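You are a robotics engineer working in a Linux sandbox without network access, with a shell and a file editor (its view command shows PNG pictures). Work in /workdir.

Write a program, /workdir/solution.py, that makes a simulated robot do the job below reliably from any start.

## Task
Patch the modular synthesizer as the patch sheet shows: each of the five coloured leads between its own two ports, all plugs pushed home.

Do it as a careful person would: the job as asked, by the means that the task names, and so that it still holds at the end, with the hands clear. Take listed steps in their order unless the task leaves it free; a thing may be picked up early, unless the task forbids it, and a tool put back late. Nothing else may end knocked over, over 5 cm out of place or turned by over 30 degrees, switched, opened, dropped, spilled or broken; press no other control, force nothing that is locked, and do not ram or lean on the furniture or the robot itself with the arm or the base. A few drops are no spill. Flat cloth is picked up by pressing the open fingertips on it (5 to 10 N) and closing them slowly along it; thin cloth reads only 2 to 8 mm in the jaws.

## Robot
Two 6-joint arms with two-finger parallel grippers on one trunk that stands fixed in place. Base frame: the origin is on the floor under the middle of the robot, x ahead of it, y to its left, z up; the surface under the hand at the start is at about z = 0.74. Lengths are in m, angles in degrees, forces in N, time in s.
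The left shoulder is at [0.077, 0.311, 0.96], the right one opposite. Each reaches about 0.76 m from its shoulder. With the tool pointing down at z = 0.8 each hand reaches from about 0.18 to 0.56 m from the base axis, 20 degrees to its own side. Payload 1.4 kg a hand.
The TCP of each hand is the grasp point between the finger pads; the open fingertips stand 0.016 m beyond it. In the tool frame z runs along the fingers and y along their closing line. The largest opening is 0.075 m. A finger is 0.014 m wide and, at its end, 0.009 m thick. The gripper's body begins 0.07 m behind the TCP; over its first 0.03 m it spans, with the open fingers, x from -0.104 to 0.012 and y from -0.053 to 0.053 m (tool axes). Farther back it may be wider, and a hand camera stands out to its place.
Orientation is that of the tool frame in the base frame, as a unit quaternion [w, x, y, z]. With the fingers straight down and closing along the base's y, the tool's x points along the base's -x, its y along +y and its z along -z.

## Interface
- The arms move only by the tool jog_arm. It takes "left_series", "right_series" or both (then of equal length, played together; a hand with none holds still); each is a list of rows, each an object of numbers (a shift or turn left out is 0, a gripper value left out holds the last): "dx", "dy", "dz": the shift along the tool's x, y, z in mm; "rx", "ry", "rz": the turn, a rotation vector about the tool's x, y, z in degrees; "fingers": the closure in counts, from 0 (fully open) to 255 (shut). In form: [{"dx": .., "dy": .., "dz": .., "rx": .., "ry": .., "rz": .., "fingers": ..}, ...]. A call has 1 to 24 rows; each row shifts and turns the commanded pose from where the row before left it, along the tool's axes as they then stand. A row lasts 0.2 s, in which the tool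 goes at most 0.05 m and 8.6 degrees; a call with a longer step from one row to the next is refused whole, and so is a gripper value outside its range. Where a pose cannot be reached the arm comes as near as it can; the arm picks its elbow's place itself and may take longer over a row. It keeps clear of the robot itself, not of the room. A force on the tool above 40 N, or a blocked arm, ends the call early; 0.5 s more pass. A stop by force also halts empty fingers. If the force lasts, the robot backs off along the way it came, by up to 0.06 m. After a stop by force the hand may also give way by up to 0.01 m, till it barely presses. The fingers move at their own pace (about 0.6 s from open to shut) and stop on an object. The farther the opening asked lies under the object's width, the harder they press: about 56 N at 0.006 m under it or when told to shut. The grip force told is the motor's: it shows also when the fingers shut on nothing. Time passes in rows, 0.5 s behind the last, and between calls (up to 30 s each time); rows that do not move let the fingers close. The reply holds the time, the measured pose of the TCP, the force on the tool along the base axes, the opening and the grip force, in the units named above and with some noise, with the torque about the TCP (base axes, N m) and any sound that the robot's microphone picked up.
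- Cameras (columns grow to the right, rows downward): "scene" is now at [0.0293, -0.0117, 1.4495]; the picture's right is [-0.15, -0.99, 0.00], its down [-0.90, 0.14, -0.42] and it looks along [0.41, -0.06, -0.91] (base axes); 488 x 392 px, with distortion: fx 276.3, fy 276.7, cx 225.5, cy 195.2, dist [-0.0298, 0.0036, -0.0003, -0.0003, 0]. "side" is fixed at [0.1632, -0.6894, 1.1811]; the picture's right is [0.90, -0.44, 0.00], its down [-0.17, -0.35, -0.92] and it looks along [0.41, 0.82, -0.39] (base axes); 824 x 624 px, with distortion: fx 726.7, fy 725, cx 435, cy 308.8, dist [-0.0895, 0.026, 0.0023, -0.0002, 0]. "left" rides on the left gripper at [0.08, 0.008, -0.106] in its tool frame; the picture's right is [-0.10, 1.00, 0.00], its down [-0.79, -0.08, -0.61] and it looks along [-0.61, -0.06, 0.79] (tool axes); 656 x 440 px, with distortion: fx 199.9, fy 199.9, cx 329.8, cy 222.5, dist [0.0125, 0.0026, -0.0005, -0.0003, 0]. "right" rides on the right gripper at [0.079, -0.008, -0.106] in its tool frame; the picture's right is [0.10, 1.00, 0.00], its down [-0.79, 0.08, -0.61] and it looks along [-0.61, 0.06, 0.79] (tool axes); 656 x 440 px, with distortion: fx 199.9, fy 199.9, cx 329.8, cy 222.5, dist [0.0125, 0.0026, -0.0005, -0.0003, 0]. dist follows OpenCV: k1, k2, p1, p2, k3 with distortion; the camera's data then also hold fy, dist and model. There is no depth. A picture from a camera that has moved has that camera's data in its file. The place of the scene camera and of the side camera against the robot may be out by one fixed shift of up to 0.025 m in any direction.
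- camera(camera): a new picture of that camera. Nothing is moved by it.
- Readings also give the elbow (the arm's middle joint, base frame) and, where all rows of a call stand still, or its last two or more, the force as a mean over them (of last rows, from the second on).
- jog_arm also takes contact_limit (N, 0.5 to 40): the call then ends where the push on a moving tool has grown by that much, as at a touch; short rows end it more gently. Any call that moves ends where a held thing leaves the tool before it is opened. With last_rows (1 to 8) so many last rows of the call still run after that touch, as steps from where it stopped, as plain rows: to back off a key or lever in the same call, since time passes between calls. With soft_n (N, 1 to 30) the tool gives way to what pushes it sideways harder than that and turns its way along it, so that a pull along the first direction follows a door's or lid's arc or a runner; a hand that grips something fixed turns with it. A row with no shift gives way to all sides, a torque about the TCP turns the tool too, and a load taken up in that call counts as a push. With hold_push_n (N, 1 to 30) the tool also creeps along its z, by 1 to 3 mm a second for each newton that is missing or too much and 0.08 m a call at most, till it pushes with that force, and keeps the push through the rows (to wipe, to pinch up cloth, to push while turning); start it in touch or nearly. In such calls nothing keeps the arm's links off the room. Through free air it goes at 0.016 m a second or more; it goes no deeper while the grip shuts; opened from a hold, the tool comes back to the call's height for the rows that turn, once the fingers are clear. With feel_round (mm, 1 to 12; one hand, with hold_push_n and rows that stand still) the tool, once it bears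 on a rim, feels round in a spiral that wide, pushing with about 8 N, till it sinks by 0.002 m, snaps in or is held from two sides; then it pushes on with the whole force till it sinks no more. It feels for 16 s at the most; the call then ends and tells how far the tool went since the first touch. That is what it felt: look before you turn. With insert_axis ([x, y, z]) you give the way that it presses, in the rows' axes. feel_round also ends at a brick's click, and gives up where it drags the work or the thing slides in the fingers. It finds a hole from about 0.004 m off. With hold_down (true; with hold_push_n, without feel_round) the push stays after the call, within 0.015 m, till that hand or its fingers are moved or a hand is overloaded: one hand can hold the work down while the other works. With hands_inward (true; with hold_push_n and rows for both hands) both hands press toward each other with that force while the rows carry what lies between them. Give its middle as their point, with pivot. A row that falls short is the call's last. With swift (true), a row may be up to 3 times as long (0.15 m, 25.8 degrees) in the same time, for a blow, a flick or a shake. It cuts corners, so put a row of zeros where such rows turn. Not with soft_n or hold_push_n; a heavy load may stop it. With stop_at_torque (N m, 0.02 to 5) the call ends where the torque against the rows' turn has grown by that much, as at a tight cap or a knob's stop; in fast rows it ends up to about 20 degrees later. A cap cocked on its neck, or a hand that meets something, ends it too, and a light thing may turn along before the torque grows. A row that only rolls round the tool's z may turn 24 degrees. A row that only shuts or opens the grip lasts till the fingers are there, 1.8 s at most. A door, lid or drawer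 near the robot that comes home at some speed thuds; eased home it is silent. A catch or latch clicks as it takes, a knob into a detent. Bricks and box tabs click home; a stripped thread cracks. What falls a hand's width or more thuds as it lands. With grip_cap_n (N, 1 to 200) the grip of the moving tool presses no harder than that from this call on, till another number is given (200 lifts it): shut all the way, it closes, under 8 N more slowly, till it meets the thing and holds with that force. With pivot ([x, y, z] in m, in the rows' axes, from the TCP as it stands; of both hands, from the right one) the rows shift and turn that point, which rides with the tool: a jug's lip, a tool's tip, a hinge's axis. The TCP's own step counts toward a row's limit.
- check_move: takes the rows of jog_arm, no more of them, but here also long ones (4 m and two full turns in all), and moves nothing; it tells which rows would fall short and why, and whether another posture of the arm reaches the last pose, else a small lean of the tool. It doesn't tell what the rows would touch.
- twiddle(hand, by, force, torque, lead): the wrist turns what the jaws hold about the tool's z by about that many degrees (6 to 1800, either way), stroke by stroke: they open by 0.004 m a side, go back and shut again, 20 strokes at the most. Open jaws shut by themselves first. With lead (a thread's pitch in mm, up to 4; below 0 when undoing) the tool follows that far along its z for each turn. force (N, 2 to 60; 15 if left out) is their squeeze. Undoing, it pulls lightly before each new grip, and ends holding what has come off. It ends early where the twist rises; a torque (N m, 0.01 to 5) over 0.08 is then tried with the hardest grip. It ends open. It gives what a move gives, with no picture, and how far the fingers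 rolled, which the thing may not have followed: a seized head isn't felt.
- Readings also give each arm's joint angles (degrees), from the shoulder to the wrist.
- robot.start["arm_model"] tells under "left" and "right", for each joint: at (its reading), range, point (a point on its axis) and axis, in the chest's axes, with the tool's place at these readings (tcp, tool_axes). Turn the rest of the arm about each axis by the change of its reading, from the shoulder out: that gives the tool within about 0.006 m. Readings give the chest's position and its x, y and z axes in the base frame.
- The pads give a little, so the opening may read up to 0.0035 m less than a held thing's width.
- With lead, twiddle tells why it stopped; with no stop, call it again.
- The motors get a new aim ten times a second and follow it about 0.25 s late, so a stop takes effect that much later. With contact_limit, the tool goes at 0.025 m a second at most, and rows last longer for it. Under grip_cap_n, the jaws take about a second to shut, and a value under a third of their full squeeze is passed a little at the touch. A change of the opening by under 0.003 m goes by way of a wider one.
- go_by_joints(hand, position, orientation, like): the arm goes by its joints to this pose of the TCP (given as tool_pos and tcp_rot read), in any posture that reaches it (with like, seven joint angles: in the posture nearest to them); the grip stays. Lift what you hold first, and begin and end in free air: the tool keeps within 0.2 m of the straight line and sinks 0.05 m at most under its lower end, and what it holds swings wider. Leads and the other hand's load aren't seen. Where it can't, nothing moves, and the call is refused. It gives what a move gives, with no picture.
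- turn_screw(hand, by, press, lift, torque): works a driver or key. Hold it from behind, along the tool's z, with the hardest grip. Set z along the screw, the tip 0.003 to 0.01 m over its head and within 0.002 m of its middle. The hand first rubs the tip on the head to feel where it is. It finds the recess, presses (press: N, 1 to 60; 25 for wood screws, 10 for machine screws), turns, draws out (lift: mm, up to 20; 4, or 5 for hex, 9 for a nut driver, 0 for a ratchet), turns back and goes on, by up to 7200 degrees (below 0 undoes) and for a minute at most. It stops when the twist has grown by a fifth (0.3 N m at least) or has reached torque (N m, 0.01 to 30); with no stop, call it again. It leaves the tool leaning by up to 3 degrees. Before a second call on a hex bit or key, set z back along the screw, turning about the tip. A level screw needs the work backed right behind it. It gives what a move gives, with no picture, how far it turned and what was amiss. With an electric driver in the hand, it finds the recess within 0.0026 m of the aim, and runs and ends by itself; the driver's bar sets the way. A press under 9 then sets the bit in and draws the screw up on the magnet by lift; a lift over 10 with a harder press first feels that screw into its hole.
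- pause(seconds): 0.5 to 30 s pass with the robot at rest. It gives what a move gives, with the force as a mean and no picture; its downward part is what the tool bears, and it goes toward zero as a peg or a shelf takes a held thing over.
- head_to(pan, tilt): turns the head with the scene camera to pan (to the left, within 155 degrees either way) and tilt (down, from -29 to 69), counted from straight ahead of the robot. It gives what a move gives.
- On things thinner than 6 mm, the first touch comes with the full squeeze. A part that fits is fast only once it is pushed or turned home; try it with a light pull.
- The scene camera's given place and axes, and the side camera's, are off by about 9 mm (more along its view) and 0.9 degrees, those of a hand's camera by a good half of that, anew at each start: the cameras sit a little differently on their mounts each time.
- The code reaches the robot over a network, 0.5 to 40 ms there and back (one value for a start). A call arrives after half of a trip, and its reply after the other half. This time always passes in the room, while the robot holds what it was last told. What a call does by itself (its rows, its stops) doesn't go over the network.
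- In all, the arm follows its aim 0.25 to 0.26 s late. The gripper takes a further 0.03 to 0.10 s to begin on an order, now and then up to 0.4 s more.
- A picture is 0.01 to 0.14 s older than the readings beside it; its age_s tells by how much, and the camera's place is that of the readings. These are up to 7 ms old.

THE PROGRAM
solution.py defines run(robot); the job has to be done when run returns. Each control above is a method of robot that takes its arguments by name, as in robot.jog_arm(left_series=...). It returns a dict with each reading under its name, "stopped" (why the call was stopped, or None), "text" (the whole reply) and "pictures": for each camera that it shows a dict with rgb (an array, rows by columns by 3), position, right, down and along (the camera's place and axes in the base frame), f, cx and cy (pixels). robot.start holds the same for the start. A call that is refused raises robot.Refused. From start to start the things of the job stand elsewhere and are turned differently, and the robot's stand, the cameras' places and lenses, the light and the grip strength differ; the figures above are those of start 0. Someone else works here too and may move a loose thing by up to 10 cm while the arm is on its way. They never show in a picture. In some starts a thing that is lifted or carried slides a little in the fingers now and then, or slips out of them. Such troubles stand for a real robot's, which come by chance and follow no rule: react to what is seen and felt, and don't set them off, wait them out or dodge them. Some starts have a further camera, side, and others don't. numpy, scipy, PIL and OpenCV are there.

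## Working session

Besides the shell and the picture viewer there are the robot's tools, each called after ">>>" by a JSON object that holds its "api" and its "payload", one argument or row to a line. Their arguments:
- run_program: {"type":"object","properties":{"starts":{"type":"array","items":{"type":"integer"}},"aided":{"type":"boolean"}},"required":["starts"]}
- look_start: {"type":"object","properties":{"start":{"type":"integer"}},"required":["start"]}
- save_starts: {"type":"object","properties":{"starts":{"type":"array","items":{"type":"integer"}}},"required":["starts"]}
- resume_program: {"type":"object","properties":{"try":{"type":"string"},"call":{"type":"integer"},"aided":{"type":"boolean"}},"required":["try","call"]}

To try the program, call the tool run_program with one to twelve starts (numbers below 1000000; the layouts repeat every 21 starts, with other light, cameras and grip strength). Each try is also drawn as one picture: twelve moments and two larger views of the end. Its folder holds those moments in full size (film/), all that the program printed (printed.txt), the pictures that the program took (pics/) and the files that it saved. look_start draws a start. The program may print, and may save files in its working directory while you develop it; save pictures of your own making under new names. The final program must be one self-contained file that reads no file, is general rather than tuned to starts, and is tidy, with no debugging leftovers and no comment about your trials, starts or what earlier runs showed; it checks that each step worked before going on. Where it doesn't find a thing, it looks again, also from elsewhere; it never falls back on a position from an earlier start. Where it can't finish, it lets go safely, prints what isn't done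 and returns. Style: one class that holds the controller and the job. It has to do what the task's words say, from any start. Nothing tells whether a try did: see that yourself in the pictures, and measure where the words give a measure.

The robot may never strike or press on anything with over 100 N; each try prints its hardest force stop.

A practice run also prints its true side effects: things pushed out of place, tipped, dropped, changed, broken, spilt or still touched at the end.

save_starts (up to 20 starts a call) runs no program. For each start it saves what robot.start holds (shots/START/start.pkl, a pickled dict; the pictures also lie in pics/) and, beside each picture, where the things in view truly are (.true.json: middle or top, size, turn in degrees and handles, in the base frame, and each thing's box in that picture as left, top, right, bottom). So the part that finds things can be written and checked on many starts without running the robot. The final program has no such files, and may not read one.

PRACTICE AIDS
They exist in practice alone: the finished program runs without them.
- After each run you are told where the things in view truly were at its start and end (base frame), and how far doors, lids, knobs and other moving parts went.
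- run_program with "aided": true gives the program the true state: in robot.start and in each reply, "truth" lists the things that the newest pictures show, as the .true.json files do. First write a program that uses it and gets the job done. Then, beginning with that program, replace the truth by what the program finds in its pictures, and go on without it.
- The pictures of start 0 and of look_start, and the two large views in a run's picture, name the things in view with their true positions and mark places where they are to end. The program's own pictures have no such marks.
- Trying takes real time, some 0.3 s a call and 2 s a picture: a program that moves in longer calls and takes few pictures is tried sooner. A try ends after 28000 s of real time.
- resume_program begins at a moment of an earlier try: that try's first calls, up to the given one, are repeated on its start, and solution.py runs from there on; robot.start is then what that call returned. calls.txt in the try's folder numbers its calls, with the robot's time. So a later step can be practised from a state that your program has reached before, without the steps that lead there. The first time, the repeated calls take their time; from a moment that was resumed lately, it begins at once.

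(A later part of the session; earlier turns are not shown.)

```bash
cd /workdir; sed -n 305,330p src/a_head.py; sed -n 1,20p src/b_panel.py; cat src/d_calib.py src/e_look.py src/f_plug.py
```

```text
def draw_panel():
    """The panel in grey, from above: rows run along its x, columns along its y."""
    xs, ys = (np.arange(-half, half, TEXEL) + TEXEL / 2 for half in TEXTURE_HALF)
    x, y = xs[:, None], ys[None, :]
    texture = np.full((len(xs), len(ys)), 0.7, np.float32)
    for line in DIVIDERS:
        texture[:, abs(ys - line) < 0.0005] = 0.25
        texture[np.hypot(abs(x) - 0.069, abs(y - line) - 0.006) < 0.0018] = 0.42
    texture[abs(xs - 0.026) < 0.0058] = 0.2
    for word, (left, right) in zip(MODULES, zip(DIVIDERS, DIVIDERS[1:])):
        draw_word(texture, word, (0.0262, (left + right) / 2), np.divide(WORD_SIZES[word], 1000), 0.7)
    for name, (px, py, _) in PORTS.items():
        word = name.split()[1]
        draw_word(texture, word, (px + 0.0165, py), np.divide(WORD_SIZES[word], 1000), 0.15)
        for radius, shade in ((0.0087, 0.15), (0.0068, 0.75), (0.0021, 0.1)):
            texture[np.hypot(x - px, y - py) < radius] = shade
    for px, py, _ in KNOBS:
        texture[np.hypot(x - px - 0.002, y - py) < 0.008] = 0.15
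    texture[:, abs(ys) > 0.168] = 0.28
    texture[xs < -0.074] = 0.13
    texture[xs > 0.074] = 0.5
    return blur(texture, 1.0)


class Setback(Exception):
    """A step did not work; the job goes on from how things then stand."""


class Patcher:
    def find_synth(self, view):
        """The panel's pose and the match's quality, from a wide view."""
        step = 0.0025
        template = cv2.resize(blur(self.texture, 5), None, fx=TEXEL / step, fy=TEXEL / step,
                              interpolation=cv2.INTER_AREA)
        template = template - blur(template, 5)
        xs, ys = np.arange(-0.25, 0.25, step), np.arange(-0.5, 0.5, step)
        best = (-1, None)
        for yaw in range(-45, 46, 2):
            plane = frame([0.55, 0, PANEL_Z], turn(Z, yaw))
            flat = sample(view.grey, project(view, carry(plane, grid(xs, ys, 0.0))))
            place, score = peak(cv2.matchTemplate(flat - blur(flat, 5), template, cv2.TM_CCOEFF_NORMED))
            if score > best[0]:

    @property
    def synth(self):
        return frame([*self.state[:2], PANEL_Z], turn(Z, np.degrees(self.state[2])))

    def hole(self, port):
        return carry(self.synth, PORTS[port])

    def off_synth(self, points):
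        """How far points lie outside the synthesizer's outline."""
        return (abs(carry(np.linalg.inv(self.synth), points)[..., :2]) - SYNTH_HALF).max(axis=-1)

    def pose(self, hand):
        """Where the tool truly is, as far as the pictures have shown."""
        arm = self.arms[hand]
        return self.forward(hand, arm.joints + arm.sag + self.state[OFFSET[hand]] + self.state[PLAY[hand]])[0]

    def mount(self, hand):
        return nudge(self.arms[hand].mount, self.state[MOUNT[hand]])

    def forget_play(self, hand, travel):
        """The farther a joint has turned, the less is known of where it lies in its play."""
        kept = np.ones(len(self.state))
        kept[PLAY[hand]] = np.exp(-abs(travel) / 0.03)
        self.state *= kept
        self.doubt *= np.outer(kept, kept)
        self.doubt[PLAY[hand], PLAY[hand]] += np.diag((1 - kept[PLAY[hand]] ** 2) * PLAY_SPREAD ** 2)

    def forget_synth(self, pose):
        self.state[SYNTH] = *pose[:2, 3], np.radians(bearing(pose[:3, 0]))
        self.doubt[SYNTH], self.doubt[:, SYNTH] = 0, 0
        self.doubt[SYNTH, SYNTH] = np.diag(SYNTH_SPREAD ** 2)

    def learn(self, misses, parts):
        """A Kalman step on misses (in standard deviations) that depend on these parts of the state."""
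        before = self.state.copy()
        for _ in range(3):
            now = misses()
            slopes = np.zeros((len(now), len(before)))
            for k in np.r_[parts]:
                self.state[k] += 1e-5
                slopes[:, k] = (misses() - now) / 1e-5
                self.state[k] -= 1e-5
            gain = np.linalg.solve(slopes @ self.doubt @ slopes.T + np.eye(len(now)), slopes @ self.doubt).T
            self.state = before + gain @ (slopes @ (self.state - before) - now)
        step = self.state - before
        surprise = step @ np.linalg.solve(self.doubt + 1e-14 * np.eye(len(step)), step)
        self.doubt = self.doubt - gain @ slopes @ self.doubt
        self.doubt = (self.doubt + self.doubt.T) / 2
        return surprise

    def learn_from_panel(self, hand, view, marks):
        def misses():
            pixels = project(view, carry(self.synth, marks.points), self.pose(hand) @ self.mount(hand))
            return ((pixels - marks.pixels) / marks.errors[:, None]).ravel()
        return self.learn(misses, (SYNTH, OFFSET[hand], PLAY[hand], MOUNT[hand]))

    def learn_from_fingertips(self, hand, view, pixels):
        self.learn(lambda: (project(view, FINGERTIPS, self.mount(hand)) - pixels).ravel() / 0.5, (MOUNT[hand],))

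    def find_fingertips(self, views):
        """Where the two open fingertips show: they alone are dark in every view."""
        grey = np.max([view.grey / np.median(view.grey) for view in views], axis=0)
        cx, cy = views[0].lens[:2, 2].astype(int)
        top, left, zoom = cy - 70, cx - 100, 4
        grey = cv2.resize(grey[top:cy + 40, left:cx + 100], None, fx=zoom, fy=zoom, interpolation=cv2.INTER_CUBIC)
        dark, light = np.percentile(grey[-30 * zoom:], 15), np.median(grey[:50 * zoom])
        _, labels = cv2.connectedComponents((grey < 0.55 * dark + 0.45 * light).astype(np.uint8))
        tips = []
        for first in (0, 100 * zoom):
            half = labels[:, first:first + 100 * zoom]
            counts = np.bincount(half[-1], minlength=2)
            rows, columns = np.nonzero(half == 1 + counts[1:].argmax())
            if not len(rows):
                return None
            apex = np.array([first + columns[rows < rows.min() + 2 * zoom].mean(), rows.min()])
            tips.append((apex + 0.5) / zoom - 0.5 + (left, top))
        return np.array(tips)

    def picture(self, camera):
        view = make_view(self.robot.camera(camera=camera)["pictures"][camera])
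        view.table = self.table.get(camera)
        return view

    def place_view(self, hand, view, reach=0.012):
        """Gives a hand's view its true pose, learning from the panel where that shows well."""
        view.pose = self.pose(hand) @ self.mount(hand)
        view.marks = self.register(view, reach) if view.pose[2, 3] > PANEL_Z + 0.028 else None
        if view.marks:
            known = self.state.copy(), self.doubt.copy()
            view.surprise = self.learn_from_panel(hand, view, view.marks)
            if view.surprise > 40:
                (self.state, self.doubt), view.marks = known, None
            view.pose = self.pose(hand) @ self.mount(hand)
        return view

    def look(self, hand):
        return self.place_view(hand, self.picture(hand))

    def watch_synth(self, hand):
        """A look that has to show the panel; if that isn't where it was, the head seeks it anew."""
        view = self.look(hand)
        if not view.marks:
            pose, quality = self.find_synth(self.picture("scene"))
            self.forget_synth(self.head_error @ pose if quality > 0.3 else self.synth)
            if not self.place_view(hand, view, 0.025).marks:
                raise Setback("the panel is not where it was")
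        return view

    def prepare(self):
        """Parks the arms, finds the synthesizer and learns how arms and cameras truly stand."""
        for hand, arm in self.arms.items():
            self.go_by_joints(hand, tool_pose(sided(hand, PARK)))
            arm.stance = stance_of(arm.command)
        for pan, tilt in HEAD_VIEWS:
            self.robot.head_to(pan=pan, tilt=tilt)
            seen, quality = self.find_synth(self.picture("scene"))
            if quality > 0.3:
                break
        else:
            raise Setback("the synthesizer is not to be seen")
        self.forget_synth(seen)
        views = {hand: [make_view(self.robot.start["pictures"][hand])] for hand in HANDS}
        for stance in SURVEY:
            self.move(fingers=OPEN, **{hand: sided(hand, stance) for hand in HANDS})
            for hand in HANDS:
                views[hand].append(self.place_view(hand, self.picture(hand), 0.025))
        if sum(bool(view.marks) for hand in HANDS for view in views[hand][1:]) < 3:
            raise Setback("the panel's ports are not to be made out")
        self.head_error = self.synth @ np.linalg.inv(seen)
        for hand in HANDS:
            self.table[hand] = self.table_colour(views[hand][1])
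            tips = self.find_fingertips(views[hand])
            if tips is not None:
                self.learn_from_fingertips(hand, views[hand][0], tips)

    def seek_plugs(self, view, colour, middles, axes, lying=False):
        """The best separate matches, as (score, middle, axis), among these middles and axes."""
        gy, gx = np.gradient(blur(edge_colours(view), 0.6), axis=(0, 1))
        field = np.dstack([(gx * gx - gy * gy).sum(2), 2 * (gx * gy).sum(2)])
        field = blur(field / ((gx * gx + gy * gy).sum(2, keepdims=True) + 0.02 ** 2), 0.6)
        dye = tint(view, colour, lying)
        middles = middles[sample(dye, project(view, middles[:, None] + np.outer([0, 0.008], axes.mean(0)))).max(1) > 0.4]
        inner = np.array([-11, -5, 3, 9, -21, -29, -36, 19, 33])[:, None] / 1000
        shares = np.array([1, 1, 1, 1, 0.5, 0.5, 0.5, -0.5, -0.5]) / 5.5

        def edges_at(pixels, normals):
            nx, ny = normals[..., 0], normals[..., 1]
            return (sample(field, pixels) * np.stack([nx * nx - ny * ny, 2 * nx * ny], -1)).sum(-1)
        found = []
        for axis in axes if len(middles) else ():
            fill = sample(dye, project(view, middles[:, None] + inner * axis)) @ shares
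            likely = np.nonzero(fill > min(0.3, 0.6 * fill.max()))[0]
            if len(likely):
                scores = edges_at(*outline(view, middles[likely], axis[None])) @ OUTLINE_SHARES * (0.5 + 0.5 * fill[likely])
                top = np.argsort(-scores)[:200]
                pixels, normals = outline(view, middles[likely[top]], axis[None], BARE)
                stray = edges_at(pixels, normals).clip(0) + lying * sample(dye, pixels)
                found += zip(scores[top] - 0.3 * stray.mean(axis=1), middles[likely[top]], [axis] * len(top))
        best = []
        while found and len(best) < 5:
            best.append(max(found, key=lambda match: match[0]))
            apart = np.cross([match[1] - best[-1][1] for match in found], unit(best[-1][1] - view.pose[:3, 3]))
            found = list(compress(found, np.linalg.norm(apart, axis=1) > 0.011))
        return best

    def trace_edges(self, view, colours, dye, plug, reach):
        """The edge nearest to each point of a plug's outline: place, direction and trust."""
        pixels, normals = outline(view, plug[:3, 3], plug[:3, 2])
        steps = np.arange(-6, 6.1, 0.5)
        lines = pixels[:, None] + steps[:, None] * normals[:, None]
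        along = (normals[:, ::-1] * (1, -1) * np.where(OUTLINE[:, 2:3], 0.5, 1.5))[:, None]
        profiles = sum(sample(colours, lines + k * along) for k in (-1, 0, 1)) / 3
        slopes = np.linalg.norm(np.gradient(profiles, 0.5, axis=1), axis=2)
        dyed = np.where(OUTLINE[:, 4:], 0.15 + 0.85 * sample(dye, lines - 1.5 * normals[:, None]), 0.7)
        merits = np.sqrt(slopes) * np.exp(-0.5 * (steps / reach) ** 2) * dyed
        merits[(slopes < np.roll(slopes, 1, 1)) | (slopes < np.roll(slopes, -1, 1)) | (abs(steps) > 5.6)] = 0
        rows, at = np.arange(len(pixels)), merits.argmax(1).clip(1, len(steps) - 2)
        a, b, c = (slopes[rows, at + k] for k in (-1, 0, 1))
        shift = steps[at] + 0.25 * (a - c) / np.minimum(a - 2 * b + c, -1e-9)
        trust = b / (b + 0.03) * dyed[rows, at] * (merits[rows, at] > 0) * sample(view.clear, pixels)
        return pixels + shift.clip(-6, 6)[:, None] * normals, normals, trust

    def fit_plug(self, views, colour, guess, spread, lying=False):
        """Fits a plug's outline in these views; gives its pose and each view's share of agreeing edges.

        The spread tells how far the guess may be off: along its own x, y and z, and about its x and y.
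        """
        images = [(edge_colours(view), tint(view, colour, lying)) for view in views]
        spread, x = np.r_[spread, 1e-9], np.zeros(6 + len(views))

        def posed(x):
            return guess @ nudge(np.eye(4), x[:6] * spread)

        def gaps(x):
            plug = posed(x)
            return np.array([((outline(view, plug[:3, 3], plug[:3, 2])[0] - places) * normals).sum(1) + 0.25 * swell
                             for view, swell, (places, normals, _) in zip(views, x[6:], edges)])
        for reach, slack in ((3, 2), (2, 1.2), (1.5, 0.8), (1, 0.6), (1, 0.6)):
            edges = [self.trace_edges(view, *image, posed(x), reach) for view, image in zip(views, images)]
            trust = np.array([edge[2] for edge in edges])
            slopes = np.stack([(gaps(x + 0.01 * d) - gaps(x)).ravel() * 100 for d in np.eye(len(x))], axis=1)
            for _ in range(3):
                now = gaps(x)
                agree = trust / (1 + (now / slack) ** 2) ** 2
                weighted = slopes.T * agree.ravel() / 0.3 ** 2
                x -= np.linalg.solve(weighted @ slopes + np.eye(len(x)), weighted @ now.ravel() + x)
        return posed(x), agree @ OUTLINE_SHARES

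    def refind_plug(self, views, colour, guess, reach, spread, lying=False):
        """Like fit_plug, but first seeks in the first view, as far as reach along the guess's y and z."""
        steps = np.arange(-reach, reach, 0.0005 if reach < 0.01 else 0.001)
        middles = carry(guess, grid(steps, steps, 0.0).reshape(-1, 3)[:, ::-1])
        axes = np.array([guess[:3, :3] @ turn(X, angle) @ Z for angle in (-8, -4, 0, 4, 8)])
        for _, middle, axis in self.seek_plugs(views[0], colour, middles, axes, lying)[:1]:
            return self.fit_plug(views, colour, plug_pose(middle, axis, guess[:3, 0]), spread, lying)
        return guess, np.zeros(len(views))

    def seek_hanging(self, view, colour, guess, lean):
        sight = heading(bearing(guess - view.pose[:3, 3]))
        sheet = grid(np.arange(-0.04, 0.04, 0.0012), np.arange(-0.07, 0.07, 0.0012), 0.0).reshape(-1, 3)
        sheet = carry(plug_pose(guess, -Z, sight), sheet[:, ::-1])
        axes = np.array([turn(sight, angle) @ -Z for angle in range(-lean, lean + 1, 6)])
        return self.seek_plugs(view, colour, np.vstack([sheet + depth * sight for depth in (-0.03, 0.03)]), axes)

    def find_hanging(self, views, colour, guess):
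        """A hanging plug on which two views agree, with its share of agreeing edges."""
        eyes = np.array([view.pose[:3, 3] for view in views])
        best = (None, 0)
        for first, second in product(*[view.matches for view in views]):
            rays = np.array([first[1], second[1]]) - eyes
            ends = eyes + rays * np.linalg.lstsq(rays.T * (1, -1), eyes[1] - eyes[0], rcond=None)[0][:, None]
            if np.linalg.norm(ends[0] - ends[1]) < 0.005 and np.linalg.norm((ends[0] - guess) / (0.09, 0.09, 0.065)) < 1:
                normals = unit(np.cross(rays, [first[2], second[2]]))
                lean = np.linalg.solve(normals[:, :2].T @ normals[:, :2] + 0.1 * np.eye(2), normals[:, :2].T @ normals[:, 2])
                start = plug_pose(ends.mean(axis=0), unit(np.r_[lean, -1]), X)
                plug, shares = self.fit_plug(views, colour, start, [0.004] * 3 + [0.1] * 2)
                if plug[2, 3] > PANEL_Z + (0.022 if self.off_synth(plug[:3, 3]) < 0.01 else -0.005):
                    best = max(best, (plug, shares.mean()), key=lambda fit: fit[1])
        return best

    def hide_fingers(self, view, hand):
        """Marks the part of a view that a hand's nearer finger covers."""
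        side = np.sign(carry(np.linalg.inv(self.pose(hand)), view.pose[:3, 3])[1])
        corners = carry(self.pose(hand), [(x, side * y, z) for x, z in FINGER for y in (0.005, 0.012)])
        cv2.fillConvexPoly(view.clear, cv2.convexHull(project(view, corners).round().astype(np.int32)), 0)

    def table_colour(self, view):
        spots = sample(view.rgb, project(view, grid(np.arange(0.3, 0.45, 0.01), np.arange(-0.2, 0.2, 0.01), TABLE_Z)))
        spots = spots.reshape(-1, 3)
        shade = spots.mean(axis=1)
        return np.median(spots[shade > 0.6 * np.percentile(shade, 80)], axis=0)
```

```bash
cd /workdir; cat src/g_fetch.py
```

```text
    def find_lying(self, view, colour):
        """The plugs of a lead that this view shows lying flat on the table."""
        eye = view.pose[:3, 3]
        spots = grid(np.arange(0.16, 0.64, 0.0015), np.arange(-0.48, 0.48, 0.0015), TABLE_Z + PLUG_RADIUS).reshape(-1, 3)
        spots = spots[np.linalg.norm(spots - eye, axis=1) < 0.44]
        over_panel = spots + (eye - spots) * (PANEL_Z - spots[:, 2:]) / (eye[2] - spots[:, 2:])
        spots = spots[(self.off_synth(spots) > 0) & (self.off_synth(over_panel) > 0)]
        axes = np.array([heading(angle) for angle in range(0, 360, 10)])
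        fits = [self.fit_plug([view], colour, plug_pose(middle, axis), [0.0005, 0.002, 0.002, 0.1, 0.01], lying=True)
                for score, middle, axis in self.seek_plugs(view, colour, spots, axes, lying=True) if score > 0.2]
        return [(plug, share) for plug, (share,) in fits if share > 0.42]

    def room_for_fingers(self, view, spot, yaw):
        """How much lies in the way of fingertips that come down on either side of a spot, and where each has most room."""
        along, across = np.arange(-0.05, 0.08, 0.001), np.arange(-0.08, 0.0801, 0.001)
        points = carry(frame(spot, turn(Z, yaw)), grid(along, across, 0.0))
        light = np.log(sample(view.rgb, project(view, points)) / view.table + 0.1).astype(np.float32)
        ground = cv2.medianBlur((128 + 50 * light).clip(0, 255).astype(np.uint8), 91) / 50 - 128 / 50
        plain = cv2.erode(np.float32(~differs(light - ground, 0.15)), np.ones((5, 5))) + 0.01
        ground = blur(light * plain[..., None], 9) / blur(plain, 9)[..., None]
        taken = differs(light - ground, 0.13)[abs(along + 0.004) < 0.011].mean(axis=0)
        costs, gaps = zip(*[min((taken[(0.0075 < side * across) & (side * across < gap + 0.0105)].sum() / 13
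                                 + 10 * abs(gap - 0.013), gap) for gap in np.arange(0.008, 0.0181, 0.001))
                            for side in (1, -1)])
        return sum(costs), gaps

    def crowding(self, views, stance):
        """How much of a hand in this stance lies in the synthesizer, or where all views show something bulky."""
        points = carry(tool_pose(stance), HULL)
        pixels = [project(view, points) for view in views]
        free = np.any([sample(1 - view.bulky, at) > 0.5 for view, at in zip(views, pixels)], axis=0)
        seen = np.any([sample(view.clear, at) > 0.5 for view, at in zip(views, pixels)], axis=0)
        outside = self.off_synth(points)
        in_synth = (outside < 0) & (points[:, 2] < PANEL_Z + (0.04 if self.standing else 0.01))
        return 0.1 * in_synth.sum() + 0.15 * (seen & ~free & (outside > 0.035)).sum()

    def ways_to_pick(self, view, plug, doubt):
        """The ways in which the hands can come down on a lying plug or on its cable."""
        for turned, behind in product((0, 180), (0, BY_CABLE)):
            spot, yaw = carry(plug, -behind * Z), bearing(turn(Z, turned) @ plug[:3, 2])
            if abs(yaw) > 100:
                continue
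            cost = (doubt + self.room_for_fingers(view, spot, yaw)[0] + turned / 600 + 9 * behind
                    + 0.4 * sum(np.linalg.norm(spot - missed) < 0.015 for missed in self.missed))
            for hand in HANDS:
                stances = ([*spot - 0.004 * heading(yaw) + 0.01 * Z, yaw, pitch]
                           for pitch in ((8, 20, 32, -10, -25) if behind else (20, 32, 8, -10, -25)))
                stances = (stance for stance in stances
                           if all(self.reaches(hand, shifted(stance, (-0.005, 0, up))) for up in (-0.012, 0.095)))
                for stance in islice(stances, 1):
                    yield SimpleNamespace(hand=hand, plug=plug, turned=turned, behind=behind, stance=stance,
                                          cost=cost + max(abs(stance[4] - 14) - 6, 0) / 70 - 0.3 * SIDE[hand] * spot[1])

    def choose_plug(self, colour):
        """Looks over the table until it finds an end of this lead that is easy to get at."""
        views, ways = [], []
        for stance in OVERVIEWS:
            self.move(fingers=OPEN, **{hand: sided(hand, stance) for hand in HANDS})
            for hand in HANDS:
                view = self.watch_synth(hand) if stance == OVERVIEWS[0] else self.look(hand)
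                view.bulky = bulky_parts(view)
                views.append(view)
                for plug, share in self.find_lying(view, colour):
                    ways += self.ways_to_pick(view, plug, 2 * max(0.58 - share, 0))
            costs = [way.cost + self.crowding(views, way.stance) for way in ways]
            if ways and min(costs) < 0.3 + 0.03 * len(views):
                break
        if not ways:
            raise Setback(f"no {colour} plug is to be seen within reach")
        return ways[np.argmin(costs)]

    def pick_up(self, colour):
        """Takes one end of a lead from the table, from above."""
        way = self.choose_plug(colour)
        hand, (yaw, pitch) = way.hand, way.stance[3:]
        self.missed.append(carry(way.plug, -way.behind * Z))
        over = (way.plug[:3, 3] - 0.01 * heading(yaw))[:2]
        self.move(**{OTHER[hand]: sided(OTHER[hand], PARK)})
        self.move(fingers=AJAR, **{hand: [[*over, 0.92, yaw, pitch], [*over, 0.85, yaw, pitch]]})
        view = self.look(hand)
        plug, (share,) = self.refind_plug([view], colour, way.plug, 0.012, [0.0007, 0.002, 0.002, 0.1, 0.01], lying=True)
        if share < 0.38:
            raise Setback(f"the {colour} plug is no longer where it lay")
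        spot, yaw = carry(plug, -way.behind * Z), bearing(turn(Z, way.turned) @ plug[:3, 2])
        left, right = self.room_for_fingers(view, spot, yaw)[1]
        spot = spot - 0.004 * heading(yaw) + (left - right) / 2 * heading(yaw + 90)
        self.move(pace=0.6, fingers=round(SHUT * (1 - (left + right) / 0.075)), **{hand: [*spot + 0.03 * Z, yaw, pitch]})
        self.settle(hand)
        self.move(pace=0.06, **{hand: [*spot + 0.002 * Z, yaw, pitch]})
        if self.pose(hand)[2, 3] > plug[2, 3] + 0.019:
            raise Setback(f"something lies under the fingers beside the {colour} plug")
        if not self.grasp(hand, plug):
            raise Setback(f"the {hand} hand missed the {colour} plug")

    def lifted(self, hand, stances):
        """Stances for a hand from which a lead dangles: lower if it holds the cable, not the plug."""
        return sided(hand, stances) - self.arms[hand].held.by_cable * np.array([0, 0, BY_CABLE, 0, 0])

    def hang_up(self, hand):
        """Lifts a held plug so that the lead's other plug dangles before the robot; tells about where."""
        arm, side = self.arms[hand], SIDE[hand]
        x, y, z, yaw, pitch, _ = arm.stance
        if arm.held.slant < 0:
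            route = [[x - 0.02, y, 1.0, yaw / 2, 50], *self.lifted(hand, [[0.40, y * side, 1.17, -20, 75], LIFT_LYING])]
            place = (0.372, 0.014 * side, 0.855)
        elif arm.held.slant > 85:
            route = [[x - 0.02, y, 1.0, yaw / 2, 35], *self.lifted(hand, [[0.38, y * side, 1.14, -20, 40], LIFT_REVERSED])]
            place = (0.385, 0.015 * side, 0.868)
        else:
            route = list(self.lifted(hand, LIFT_UPRIGHT[1:]))
            place = (0.368, 0.02 * side, 0.818)
        route = [[x, y, max(z, 0.9 if pitch > 45 else 0.82), yaw, pitch]] + [s for s in route[:-1] if s[2] > z] + route[-1:]
        self.move(pace=0.6, **{hand: route})
        return np.array(place)

    def take_hanging(self, hand, colour):
        """Grasps the dangling plug from the side, so that it stands upright in the leaning hand."""
        side, place = SIDE[hand], self.hang_up(OTHER[hand])
        views, last, blind, yaws = [], None, 0, CATCH_YAWS
        window = place + 0.025 * Z
        self.wait(3)
        for tries, (before, above, yaw, pitch) in enumerate(GLANCES * 4):
            self.move(fingers=WIDE, **{hand: [*place - before * heading(yaw * side) + above * Z, yaw * side, pitch]})
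            views.append(self.look(hand))
            views[-1].matches = self.seek_hanging(views[-1], colour, window, 42 if tries > 2 or self.kinked else 12)
            plug, share = self.find_hanging(views[-2:], colour, window) if len(views) > 1 else (None, 0)
            again = share > 0.3 and last is not None and np.linalg.norm(plug[:3, 3] - last[:3, 3]) < 0.004
            last, blind = plug, (blind + 1) * (plug is None)
            if blind > 6:
                break
            if share > 0.42 or again:
                stance = self.way_to_catch(hand, colour, plug[:3, 3], plug[:3, 2], yaws)
                if stance is None:
                    if self.rehang(hand, colour, plug, place):
                        views = []
                elif self.catch(hand, colour, plug, stance, min(0.004 + 0.0005 * tries, 0.006)):
                    return
                else:
                    yaws = sorted(yaws, key=lambda yaw: yaw * side == stance[3])
        self.put_down(OTHER[hand])
        raise Setback(f"the dangling {colour} plug was not caught")

    def way_to_catch(self, hand, colour, middle, axis, yaws=CATCH_YAWS):
        """A stance, if there is any, in which the fingers stand round a dangling plug at the right slant."""
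        slant = self.slant_for(hand, colour)
        for yaw in SIDE[hand] * np.array(yaws):
            ahead, aside, up = axis @ turn(Z, yaw)
            lean, roll = np.degrees([np.arcsin(ahead), np.arctan2(aside, -up)])
            pitch = np.clip(slant + (lean if abs(lean) > 10 else 0.6 * lean), 53, 70)
            stance = self.around(middle, yaw, pitch, roll if abs(roll) > 8 else 0)
            if 55 < pitch - lean < 70 and all(
                    self.reaches(hand, shifted(stance, -back * heading(yaw))) for back in (0, 0.05)):
                return stance
        return None

    def rehang(self, hand, colour, plug, place):
        """Shifts and turns the other hand so that an awkwardly dangling plug comes within this hand's means."""
        holder = OTHER[hand]
        before = self.arms[holder].stance
        for angle in SIDE[holder] * np.array([0, 25, -25, 45]):
            middle, axis = np.r_[place[:2], max(place[2], plug[2, 3])], turn(Z, angle) @ plug[:3, 2]
            stance = [*middle + turn(Z, angle) @ (before[:3] - plug[:3, 3]), before[3] + angle, max(before[4], 27)]
            if self.reaches(holder, stance) and self.way_to_catch(hand, colour, middle, axis) is not None:
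                self.move(pace=0.15, **{holder: stance})
                self.wait(4)
                return True
        return False

    def catch(self, hand, colour, plug, stance, within):
        """Closes in on a dangling plug and grasps it if it hangs still; tells whether that worked."""
        ahead = heading(stance[3])
        back = shifted(stance, -0.055 * ahead)
        self.move(pace=0.7, **{hand: [back, stance]})
        near, (share,) = self.refind_plug([self.look(hand)], colour, plug_pose(plug[:3, 3], plug[:3, 2], ahead),
                                          0.008, [0.0015, 0.002, 0.002, 0.03, 0.01])
        if share > 0.3 and np.linalg.norm(near[:3, 3] - plug[:3, 3]) < within:
            self.arms[hand].stance = self.around(near[:3, 3], *stance[3:])
            if self.settle(hand) < 0.005 and self.grasp(hand, near):
                return True
            self.release(hand, WIDE)
        self.move(**{hand: back})
        return False

    def around(self, middle, *angles):
        """The stance in which the fingers stand round a plug that has this middle."""
        return in_full([*middle - carry(tool_pose([0, 0, 0, *angles]), GRIP), *angles])

    def slant_for(self, hand, colour):
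        """The lean at which a hand is to hold its plug; a far port needs more of it."""
        hole = self.hole(PATCH[colour][HANDS.index(hand)])
        for slant in range(SLANT, SLANT + 10, 2):
            if self.reaches(hand, self.around(hole + 0.01 * Z, PANEL_YAW * SIDE[hand], slant - 2)):
                break
        return slant

    def spread(self):
        """Brings both hands down side by side, keeping the cable taut and so out of the fingers."""
        lower, upper = sorted(HANDS, key=lambda hand: self.arms[hand].stance[2])
        if self.arms[upper].stance[2] > 1.0:
            self.move(pace=0.6, **{upper: sided(upper, SPREAD_HOLDER), lower: sided(lower, SPREAD_TAKER)})
        self.move(pace=0.6, **{hand: sided(hand, INSPECT) for hand in HANDS})
        self.kinked = True

    def let_dangle(self, hand):
        """Gives up a grip that won't do for plugging in, while the other hand keeps the lead."""
        if self.arms[hand].held.slant < 0:
            self.move(pace=0.6, **{hand: self.lifted(hand, HAND_DOWN), OTHER[hand]: sided(OTHER[hand], LIFT_UPRIGHT)})
            self.release(hand, WIDE)
            self.move(**{hand: sided(hand, STAND_BACK)})
            self.wait(11)
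        else:
            self.spread()
            self.release(hand, WIDE)
            self.draw_back(hand)

    def put_down(self, hand):
        """Lays a dangling lead on the table, drawing it sideways so that it doesn't kink."""
        if not self.arms[OTHER[hand]].held:
            self.move(**{OTHER[hand]: sided(OTHER[hand], PARK)})
        self.move(pace=0.5, **{hand: sided(hand, PUT_DOWN)})
        self.release(hand)
        self.move(**{hand: shifted(self.arms[hand].stance, (-0.02, 0, 0.12))})

    def inspect(self, colour):
        """Measures how both plugs sit in the fingers, each seen from its own hand and from the other."""
        self.spread()
        views = {hand: self.watch_synth(hand) for hand in HANDS}
        for hand in HANDS:
            own, other = views[hand], views[OTHER[hand]]
            own.pose, own.clear[:] = self.pose(hand) @ self.mount(hand), 1
            self.hide_fingers(other, hand)
            self.measure_held(hand, colour, [own, other], 0.1)

    def measure_held(self, hand, colour, views, tilt):
        """Fits a held plug near its last place in the fingers, or farther off if that fits clearly better."""
        arm = self.arms[hand]
        guess = self.pose(hand) @ arm.held.pose
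        plug, shares = self.fit_plug(views, colour, guess, [0.001, 0.001, 0.001, 0.02, 0.2 * tilt])
        slid, better = self.refind_plug(views, colour, guess, 0.009, [0.03 * tilt + 0.0005, 0.002, 0.002, 0.05, tilt])
        if better.mean() > max(shares.mean() + 0.04, 0.28) and better.min() > 0.25:
            plug, shares = slid, better
        if shares[0] > 0.2:
            arm.held = held_as(np.linalg.inv(self.pose(hand)) @ plug)
```

```bash
cd /workdir; cat src/h_insert.py src/i_job.py src/z_run.py; cat tools/devhead.py e14.py e17.py
```

```text
    def pin_tip(self, hand):
        return carry(self.pose(hand), self.arms[hand].held.tip)

    def upright(self, hand, point, yaw):
        """The stance in which the held plug stands upright with its tip at this point."""
        held = self.arms[hand].held
        return in_full([*point - carry(tool_pose([0, 0, 0, yaw, held.slant]), held.tip), yaw, held.slant])

    def bear(self, hand, points, yaw, forces):
        """Leads the pin's tip through these points, bending the soft arm so that it exerts these forces."""
        arm = self.arms[hand]
        last, path = arm.joints, []
        for point, force in zip(*np.broadcast_arrays(np.atleast_2d(points), forces)):
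            arm.stance = self.upright(hand, point, yaw)
            joints = self.motor_angles(hand, tool_pose(arm.stance))
            pose, slopes = self.forward(hand, joints)
            torques = slopes.T @ np.r_[force, np.cross(pose[:3, :3] @ arm.held.tip, force)]
            lead = 0.9 * FRICTION_LAG * np.tanh((joints - last) / 0.001)
            path.append(self.forward(hand, joints + lead + torques / JOINT_STIFFNESS)[0])
            last = joints
        return self.play({hand: path})

    def press(self, hand, yaw, *forces):
        """Bears down on the pin where it is with these forces in turn; tells whether the arm kept the last."""
        return self.bear(hand, self.pin_tip(hand), yaw, np.outer(forces, -Z))

    def set_down(self, hand, point, yaw):
        """Lifts the pin over to a point of the panel and lets it down lightly; tells where it landed."""
        self.bear(hand, [self.pin_tip(hand) + 0.003 * Z, point + 0.007 * Z, point + 0.005 * Z], yaw, np.zeros(3))
        self.settle(hand, 0.0008)
        self.bear(hand, point + np.outer([0.003, 0.001, 0.001, 0.001], Z), yaw, np.outer([0, 0, 1.5, 2.5], -Z))
        return self.pin_tip(hand)

    def sinks_in(self, hand, yaw):
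        """Whether a pin that rests on the panel goes in under a light push."""
        for forces in ((8,), (10, 12)):
            kept = self.press(hand, yaw, *forces)
            depth = PANEL_Z - self.pin_tip(hand)[2] - kept * forces[-1] * FLEX
            if not 0.0004 < depth < 0.0032:
                break
        return depth >= 0.0032

    def find_hole(self, hand, hole, yaw):
        """Tries the pin wherever the hole is then likeliest to be, until it can be pushed in."""
        steps = np.arange(-0.009, 0.0091, 0.0005)
        spots, drift = grid(steps, steps, 0.0), -LANDS_SHORT * heading(yaw)
        odds = (1 + ((spots / (0.003, 0.0018, 1)) ** 2).sum(axis=2)) ** -2
        spots = carry(frame(hole + drift, turn(Z, yaw)), spots)
        for _ in range(12):
            aim = spots.reshape(-1, 3)[blur(odds, 2.5).argmax()]
            landed = self.set_down(hand, aim - drift, yaw)
            if self.sinks_in(hand, yaw):
                return True
            drift += (0.5, 0.5, 0) * (landed - aim)
            odds *= 1 - 0.9 * np.exp(-(np.linalg.norm((spots - landed)[..., :2], axis=2) / 0.0018) ** 4)
        self.press(hand, yaw, 0)
        return False

    def push_home(self, hand, yaw):
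        """Presses harder and harder until the plug snaps in, then eases off."""
        for forces in ((11, 13, 15, 17, 18), (20, 22)):
            if "snap" in self.sounds or not self.press(hand, yaw, *forces):
                break
        self.press(hand, yaw, 4)
        self.press(hand, yaw, 0)
        return "snap" in self.sounds

    def pull_out(self, hand, port):
        """Draws a held plug straight up out of its port."""
        yaw = PANEL_YAW * SIDE[hand]
        for force in (3, 7, 11, 14, 17, 20, 23):
            self.press(hand, yaw, -force)
            if self.pin_tip(hand)[2] > PANEL_Z:
                self.standing.pop(port, None)
                self.home.discard(port)
                return self.move(pace=0.5, **{hand: self.upright(hand, self.hole(port) + 0.07 * Z, yaw)})
        self.press(hand, yaw, 0)
        self.release(hand)
        raise Setback(f"the plug in {port} is stuck")

    def grasp_standing(self, hand, colour, port):
        """Shuts fingers that stand about a plug in its port."""
        yaw, middle = PANEL_YAW * SIDE[hand], np.r_[self.hole(port)[:2], self.standing[port]]
        self.move(pace=0.5, **{hand: self.around(middle, yaw, self.slant_for(hand, colour))})
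        self.settle(hand, 0.001)
        if not self.grasp(hand, plug_pose(middle, -Z, heading(yaw))):
            del self.standing[port]
            self.home.discard(port)
            raise Setback(f"the {colour} plug does not stand in {port}")

    def take_standing(self, hand, colour, port):
        """Goes to a plug that stands in its port and takes hold of it."""
        yaw, middle = PANEL_YAW * SIDE[hand], np.r_[self.hole(port)[:2], self.standing[port]]
        near = self.around(middle - 0.035 * heading(yaw), yaw, self.slant_for(hand, colour))
        self.make_way(OTHER[hand], port)
        self.move(fingers=AJAR, **{hand: shifted(near, (-0.03, 0, 0.07))})
        self.watch_synth(hand)
        self.move(pace=0.6, **{hand: shifted(near, 0.005 * Z)})
        self.grasp_standing(hand, colour, port)

    def beside(self, hand, port):
        """Where a hand keeps its end of the lead while the other hand works at a port."""
        return self.upright(hand, self.hole(port) + (-0.02, 0.2 * SIDE[hand], 0.07), -50 * SIDE[hand])

    def make_way(self, hand, port):
        if self.arms[hand].held:
            self.move(pace=0.6, **{hand: self.beside(hand, port)})

    def plug_in(self, hand, colour, port):
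        """Brings a held plug over its port, looking on the way down, and feels it into the hole."""
        yaw, other = PANEL_YAW * SIDE[hand], OTHER[hand]
        for back, height in ((0.035, 0.06), (0, 0.03), (0, 0.03), (0, 0.03)):
            hole = self.hole(port)
            route = {hand: self.upright(hand, hole - back * heading(yaw) + height * Z, yaw)}
            if self.arms[other].held:
                route[other] = self.beside(other, port)
            self.move(pace=0.6, **route)
            self.measure_held(hand, colour, [self.watch_synth(hand)], 0.01)
            if not self.arms[hand].held.fits or np.linalg.norm(self.hole(port) - hole) > 0.01:
                raise Setback(f"the {colour} plug or the panel has shifted")
            self.sounds.clear()
            if not back and self.find_hole(hand, self.hole(port), yaw):
                return self.seat(hand, colour, port)
        self.arms[hand].held.fits = False
        raise Setback(f"the {colour} plug did not find {port}")

    def seat(self, hand, colour, port):
        """Pushes a plug home; one that sticks is let right itself in its port and is taken anew."""
        for attempt in range(3):
            self.standing[port] = self.pin_tip(hand)[2] + PIN_TIP
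            if attempt:
                self.release(hand, LOOSE)
                self.grasp_standing(hand, colour, port)
            if self.push_home(hand, PANEL_YAW * SIDE[hand]):
                self.standing[port] = PANEL_Z + RIM
                self.home.add(port)
                self.release(hand)
                return self.draw_back(hand)
            miss = self.pin_tip(hand) - self.hole(port)
            if miss[2] > -0.0035 or np.linalg.norm(miss[:2]) > 0.01:
                del self.standing[port]
                self.arms[hand].held.fits = port not in self.came_out
                self.came_out ^= {port}
                raise Setback(f"the {colour} plug came out of {port}")
        self.pull_out(hand, port)
        self.arms[hand].held.fits = False
        raise Setback(f"the {colour} plug did not go home in {port}")

    def draw_back(self, hand):
        """Takes the open fingers away from a standing plug, tipping them down so that its cable slides off."""
        arm = self.arms[hand]
        yaw, pitch = arm.stance[3:5]
        self.move(pace=0.6, **{hand: [[*arm.stance[:3] - back * heading(yaw) + up * Z, yaw, pitch - tip]
                                      for back, up, tip in ((0.05, 0.012, 17), (0.12, 0.045, 30))]})
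        self.go_by_joints(hand, arm.command)

    def advance(self, colour):
        """Does the next thing that a lead needs, as things stand."""
        ports, holders = dict(zip(HANDS, PATCH[colour])), self.holders()
        plugged = [hand for hand in HANDS if ports[hand] in self.standing]
        loose = [hand for hand in plugged if ports[hand] not in self.home]
        poor = [hand for hand in holders if not self.arms[hand].held.fits]
        if loose:
            if loose[0] not in holders:
                self.take_standing(loose[0], colour, ports[loose[0]])
            self.sounds.clear()
            self.seat(loose[0], colour, ports[loose[0]])
        elif plugged and (poor or not holders):
            self.take_standing(plugged[0], colour, ports[plugged[0]])
            self.pull_out(plugged[0], ports[plugged[0]])
        elif not holders:
            self.pick_up(colour)
        elif len(holders) + len(plugged) == 1:
            self.take_hanging(OTHER[holders[0]], colour)
        elif poor:
            self.let_dangle(min(poor, key=lambda hand: self.arms[hand].held.slant))
        else:
            if not plugged:
                self.inspect(colour)
            if all(self.arms[hand].held.fits for hand in holders):
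                self.plug_in(holders[0], colour, ports[holders[0]])

    def stand_clear(self, colour):
        """After a setback, takes the hands off the table and the panel."""
        for (hand, arm), port in zip(self.arms.items(), PATCH[colour]):
            arm.stance = stance_of(self.pose(hand))
            if not arm.held:
                self.release(hand)
                if arm.stance[4] > 45:
                    self.draw_back(hand)
            elif port in self.standing:
                continue
            self.move(pace=0.5, **{hand: [*arm.stance[:2], max(arm.stance[2], 0.89), *arm.stance[3:]]})
            self.go_by_joints(hand, arm.command)

    def let_go(self, colour):
        """Frees both hands of a lead that is given up."""
        plugged = any(port in self.standing for port in PATCH[colour])
        for hand in self.holders():
            if plugged or len(self.holders()) > 1:
                self.release(hand)
                self.draw_back(hand)
            else:
                self.hang_up(hand)
                self.put_down(hand)

    def attempt(self, step, *details):
        """Runs a step and tells whether it worked."""
        try:
            step(*details)
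            return True
        except (Setback, self.robot.Refused) as setback:
            print(f"Setback: {setback}.")
            return False

    def is_patched(self, colour):
        return self.home.issuperset(PATCH[colour])

    def patch(self, colour):
        self.missed, self.kinked = [], False
        for _ in range(25):
            if self.is_patched(colour):
                return
            if not self.attempt(self.advance, colour):
                self.attempt(self.stand_clear, colour)
        if not self.attempt(self.let_go, colour):
            for hand in self.holders():
                self.attempt(self.release, hand)

    def check_plugs(self):
        """Looks along the panel from several places and strikes off plugs that are missing or stand high."""
        views = []
        for stance in CHECKS:
            self.move(fingers=OPEN, **{hand: sided(hand, stance) for hand in HANDS})
            views += [self.look(hand) for hand in HANDS]
        views = [view for view in views if view.marks]
        for colour, port in [(colour, port) for colour in PATCH for port in PATCH[colour] if port in self.home and len(views) > 2]:
            middle = self.hole(port) + RIM * Z
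            fits = [self.fit_plug([view], colour, plug_pose(middle, -Z, unit(middle - view.pose[:3, 3])),
                                  [0.0003, 0.0005, 0.003, 0.02, 0.02]) for view in views]
            heights = [plug[2, 3] for plug, (share,) in fits if share > 0.25]
            if not heights:
                self.home.remove(port)
                del self.standing[port]
            elif len(heights) > 1 and min(heights) > middle[2] + 0.003:
                self.home.remove(port)
                self.standing[port] = np.median(heights)

    def park(self):
        self.move(fingers=OPEN, **{hand: sided(hand, PARK) for hand in HANDS})

    def work(self):
        if any(self.attempt(self.prepare) for _ in range(3)):
            for _ in range(2):
                for colour in PATCH:
                    self.patch(colour)
                self.attempt(self.check_plugs)
                if all(map(self.is_patched, PATCH)):
                    break
        self.attempt(self.park)
        undone = [colour for colour in PATCH if not self.is_patched(colour)]
        print(f"Not patched: {', '.join(undone)}." if undone else "All five leads are patched.")


def run(robot):
    Patcher(robot).work()

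import pickle
np.set_printoptions(precision=4,suppress=True,linewidth=200)
LOG=open('log.txt','w')
def log(*a): print(*a,file=LOG,flush=True)
class Spy:
    def __init__(s,robot): s.r=robot; s.start=robot.start; s.Refused=robot.Refused; s.calls=0; s.time=0; s.most=2; s.cut=130
    def __getattr__(s,n):
        f=getattr(s.r,n)
        def g(**k):
            r=f(**k); s.calls+=1; s.last=r; s.time=r.get('time',s.time)
            if r.get('stopped'):
                b='was blocked' in r['stopped']; log('  block' if b else '  STOP',s.calls,r['stopped'][11:30] if b else r['stopped'][:150]); s.stops=s.__dict__.get('stops',0)+(not b)
                if s.stops>=s.most: raise SystemError('stops')
            if n!='camera':
              for l in r['text'].split('\n'):
                if l and not l.startswith(('time','left_','right_','chest','head ','stops so','truth','stopped in')) and 'joints allow' not in l: log('  >',s.calls,l[:s.cut])
            return r
        return g
class Dev(Patcher):
    aim=np.zeros(3); n=0; tag=''; truth=None; synth_true=None
    def picture(s,cam):
        v=Patcher.picture(s,cam); r=s.robot.last; P=dict(r['pictures'][cam]); s.truth=P['truth']=r.get('truth')
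        for t in s.truth or []:
            if t['name']=='modular synthesizer': s.synth_true=frame([*t['centre'][:2],PANEL_Z],turn(Z,t['yaw']+90))
        s.name=f"{s.n:03d}_{cam}_{s.tag or s.robot.calls}"; s.n+=1; P['synth_true']=s.synth_true; P['call']=s.robot.calls; s.P=P
        cv2.imwrite(s.name+'.png',P['rgb'][...,::-1]); s.dump(); return v
    def dump(s):
        P={k:v for k,v in s.P.items() if k!='rgb'}; P['ctl']=s.ctl(); pickle.dump(P,open(s.name+'.pkl','wb'))
    def ctl(s): return {k:v for k,v in s.__dict__.items() if k not in('robot','texture','P','truth')}
    def place_view(s,h,v,*a):
        T0=np.linalg.inv(s.synth)@s.pose(h); v=Patcher.place_view(s,h,v,*a); t=twist_between(T0,np.linalg.inv(s.synth)@s.pose(h))
        log('  look',s.name,len(v.marks.points) if v.marks else None,round(float(getattr(v,'surprise',-1)),1),(t[:3]*1000).round(1)); s.dump(); return v
    def plugs(s,col):
        M=s.synth@np.linalg.inv(s.synth_true) if s.synth_true is not None else np.eye(4); out=[]
        for t in s.truth:
            if t['name']==col+' plug':
                a=np.radians(t['tilt']); out.append((carry(M,t['centre']),M[:3,:3]@(heading(t['yaw']+90)*np.sin(a)-Z*np.cos(a))))
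        return out
    def snap(s,cam,tag):
        s.tag=tag
        try: v=s.look(cam) if cam in HANDS else s.picture(cam)
        except s.robot.Refused: v=None
        s.tag=''; return v
    def settle(s,h,*a):
        e=lambda: ((s.pose(h)[:3,3]-s.arms[h].stance[:3])*1000).round(1); a0=e(); c=s.robot.calls; r=Patcher.settle(s,h,*a); log('  settle',h,a0,'->',e(),s.robot.calls-c); return r
    def err(s,col,P,ref=None):
        pl=s.plugs(col) if s.truth else []
        if not pl or P is None: return '-'
        c,a=min(pl,key=lambda p:np.linalg.norm(p[0]-P[:3,3])); f=heading(bearing(P[:3,0] if abs(P[2,2])>.6 else P[:3,2]))
        return f"{((P[:3,3]-c)*1000@np.c_[f,np.cross(Z,f),Z]).round(1)} tilt {np.degrees(np.arccos(np.clip(-P[2,2],-1,1))):.0f}/{np.degrees(np.arccos(np.clip(-a[2],-1,1))):.0f}"
    def find_lying(s,v,col):
        r=Patcher.find_lying(s,v,col); log('lying',s.name,[(s.err(col,p),round(float(q),2)) for p,q in r]); return r
    def choose_plug(s,col):
        r=Patcher.choose_plug(s,col); log('chosen',r.hand,r.turned,r.behind,r.stance[4],round(float(r.cost),2),(r.plug[:2,3]*1000).round(),round(bearing(r.plug[:3,2]))); return r
    def advance(s,col):
        s.mark('advance '+col)
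        try: Patcher.advance(s,col)
        except Setback as e:
            log('SETBACK',s.robot.calls,e); s.snap('side','setback'); s.snap('scene','setback'); s.setbacks=s.__dict__.get('setbacks',0)+1
            if s.setbacks>=s.most_setbacks: raise SystemError('setbacks')
            raise
    most_setbacks=3
    def refind_plug(s,views,col,guess,*a,**k):
        P,q=Patcher.refind_plug(s,views,col,guess,*a,**k); log('refind',s.name,q.round(2),'moved',round(1000*np.linalg.norm(P[:3,3]-guess[:3,3]),1),'err',s.err(col,P)); return P,q
    def find_hanging(s,views,col,guess):
        P,q=Patcher.find_hanging(s,views,col,guess); log('hanging',s.name,round(float(q),2),None if P is None else ((P[:3,3]-guess)*1000).round(),'err',s.err(col,P)); return P,q
    def grasp(s,h,P):
        r=Patcher.grasp(s,h,P); a=s.arms[h]; log('grasp',h,a.width,*(((a.held.pose[:3,3]*1000).round(1),round(a.held.slant,1)) if r else ('MISSED',))); return r
    def measure_held(s,h,*a):
        Patcher.measure_held(s,h,*a); a=s.arms[h]; log('held',h,(a.held.pose[:3,3]*1000).round(1),round(a.held.slant,1))
    def rehang(s,*a):
        r=Patcher.rehang(s,*a); log('rehang',r,s.arms[OTHER[a[0]]].stance.round(2)); return r
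    def catch(s,h,col,plug,st,w):
        if abs(st[3])!=52 or st[5] or abs(st[4]-61)>8: log('catch',st[3:].round())
        return Patcher.catch(s,h,col,plug,st,w)
    def draw_back(s,h):
        Patcher.draw_back(s,h); log('  drawn',h,s.arms[h].force.round())
    def patch(s,col):
        if s.is_patched(col): return
        Patcher.patch(s,col); s.snap('side','done'+col)
    def check_plugs(s):
        s.mark('check'); Patcher.check_plugs(s); log('checked',len(s.home))
    def press(s,h,yaw,*F):
        r=Patcher.press(s,h,yaw,*F); log('  press',F[-1],((s.pin_tip(h)-s.aim)*1000@turn(Z,yaw)).round(1)); return r
    def find_hole(s,h,hole,yaw):
        s.aim=hole; s.pecks=0; r=Patcher.find_hole(s,h,hole,yaw); log('hole',h,r,s.pecks); return r
    def set_down(s,h,p,yaw):
        r=Patcher.set_down(s,h,p,yaw); s.pecks+=1; log('  peck',((p-s.aim)*1000@turn(Z,yaw))[:2].round(1),((r-s.aim)*1000@turn(Z,yaw)).round(1)); return r
    def plug_in(s,h,col,port):
        Patcher.plug_in(s,h,col,port); log('plugged',col,h)
    def mark(s,tag): log('==',tag,s.robot.calls,s.robot.time); pickle.dump(s.ctl(),open(f'ctl_{s.robot.calls}.pkl','wb'))
def resume(robot,path):
    s=Dev.__new__(Dev); s.__dict__.update(pickle.load(open('/workdir/runs/'+path,'rb'))); s.robot=Spy(robot); s.texture=draw_panel(); s.n=100
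    s.robot.calls=int(path.split('_')[-1][:-4]); return s
def run(robot):
    import traceback
    try:
        s=Dev(Spy(robot)); s.robot.most=10; s.most_setbacks=10; s.work()
    except Exception as e: log(traceback.format_exc()[-500:] if not isinstance(e,SystemError) else 'ABORT')
    print(len(s.home),s.robot.time)
class Faulty(Dev):
    def setup(s):
        k=int(abs(s.robot.start['pictures']['scene']['rgb'].astype(int).sum()))
        rng=np.random.default_rng(k); cols=rng.permutation(list(PATCH))[:3]; kinds=rng.permutation(['beside','low','inspect','hang1','hang2'])[:3]
        s.faults=dict(zip(map(str,cols),map(str,kinds))); log('faults',s.faults); s.col=None
    def drop(s,kind,h):
        if s.faults.get(s.col)==kind:
            del s.faults[s.col]; log('FAULT',kind,h); s.play({h:[s.arms[h].command]},AJAR)
    def advance(s,col): s.col=col; Dev.advance(s,col)
    def plug_in(s,h,col,port):
        if h=='right': s.drop('beside',h)
        Dev.plug_in(s,h,col,port)
    def find_hole(s,h,*a):
        if h=='right': s.drop('low',h)
        return Dev.find_hole(s,h,*a)
    def inspect(s,col):
        Dev.inspect(s,col); s.drop('inspect',HANDS[len(col)%2])
    def hang_up(s,h):
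        r=Dev.hang_up(s,h); s.drop('hang1' if s.arms[h].held.slant<0 else 'hang2',h); return r
    def pull_out(s,h,p):
        Dev.pull_out(s,h,p); log('pulled',h,p)
def run(robot):
    import traceback
    try:
        s=Faulty(Spy(robot)); s.setup(); s.robot.most=10; s.most_setbacks=16; s.work()
    except Exception as e: log(traceback.format_exc()[-500:] if not isinstance(e,SystemError) else 'ABORT')
    print(len(s.home),s.robot.time)
```

```bash
cd /workdir; cat lg.sh lw.sh; grep -n "advance\|SETBACK\|FAULT" runs/040_start131/log.txt | head -70
```

```text
for d in /workdir/runs/$1*; do echo "# $(basename $d)"; grep -v "${2:-look\|settle\|press\|==}" $d/log.txt | sed 's/, array([^)]*)//g; s/ t [0-9.]*//; s/out of reach, approached as far as the arm can://; s/np.float64//g; s/\[ /[/g' | cut -c1-${4:-120} | tr '\n' '|' | tr -s ' ' | cut -c1-${3:-1800}; echo; tail -1 $d/printed.txt | cut -c1-200; done
# sh lw.sh RUN_startN fromPattern [maxchars] [grep-out]
sed -n "/$2/,\$p" /workdir/runs/$1/log.txt | grep -v "${4:-look\|settle\|press}" | sed 's/np.float64//g; s/\[ */[/g; s/== advance [a-z]* /==/; s/\.\([] ]\)/\1/g; s/_left_/L/; s/_right_/R/; s/ tilt / t/g;s/ moved / m/; s/ err / /' | cut -c1-110 | tr '\n' '|' | tr -s ' ' | cut -c1-${3:-2500}; echo
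8:== advance red 13 12.5
18:== advance red 23 26.6
26:== advance red 34 47.0
27:== advance red 38 67.2
35:== advance red 49 82.1
59:== advance red 70 106.3
60:FAULT beside right
61:SETBACK 71 the right hand lost its plug
63:== advance red 81 115.1
74:== advance red 92 126.1
83:== advance red 102 143.6
109:== advance red 130 174.9
127:== advance green 148 192.4
137:== advance green 158 205.3
145:== advance green 172 228.6
146:== advance green 176 248.8
147:FAULT hang2 left
149:SETBACK 178 the left hand lost its plug
150:== advance green 186 255.5
160:== advance green 196 270.7
204:SETBACK 236 the dangling green plug was not caught
205:== advance green 244 343.7
227:== advance green 266 370.4
238:== advance green 282 397.2
241:== advance green 287 405.9
250:== advance green 300 426.0
286:== advance green 342 471.6
292:SETBACK 347 the panel is not where it was
293:== advance green 354 479.7
299:SETBACK 359 the panel is not where it was
300:== advance green 366 486.8
306:SETBACK 371 the panel is not where it was
307:== advance green 378 493.9
313:SETBACK 383 the panel is not where it was
314:== advance green 390 501.2
320:SETBACK 395 the panel is not where it was
321:== advance green 402 508.3
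327:SETBACK 407 the panel is not where it was
328:== advance green 414 515.5
334:SETBACK 419 the panel is not where it was
335:== advance green 426 522.6
341:SETBACK 431 the panel is not where it was
342:== advance green 438 529.8
348:SETBACK 443 the panel is not where it was
349:== advance green 450 537.0
355:SETBACK 455 the panel is not where it was
356:== advance green 462 544.2
362:SETBACK 467 the panel is not where it was
363:== advance green 474 551.3
369:SETBACK 479 the panel is not where it was
370:== advance green 486 558.5
376:SETBACK 491 the panel is not where it was
```

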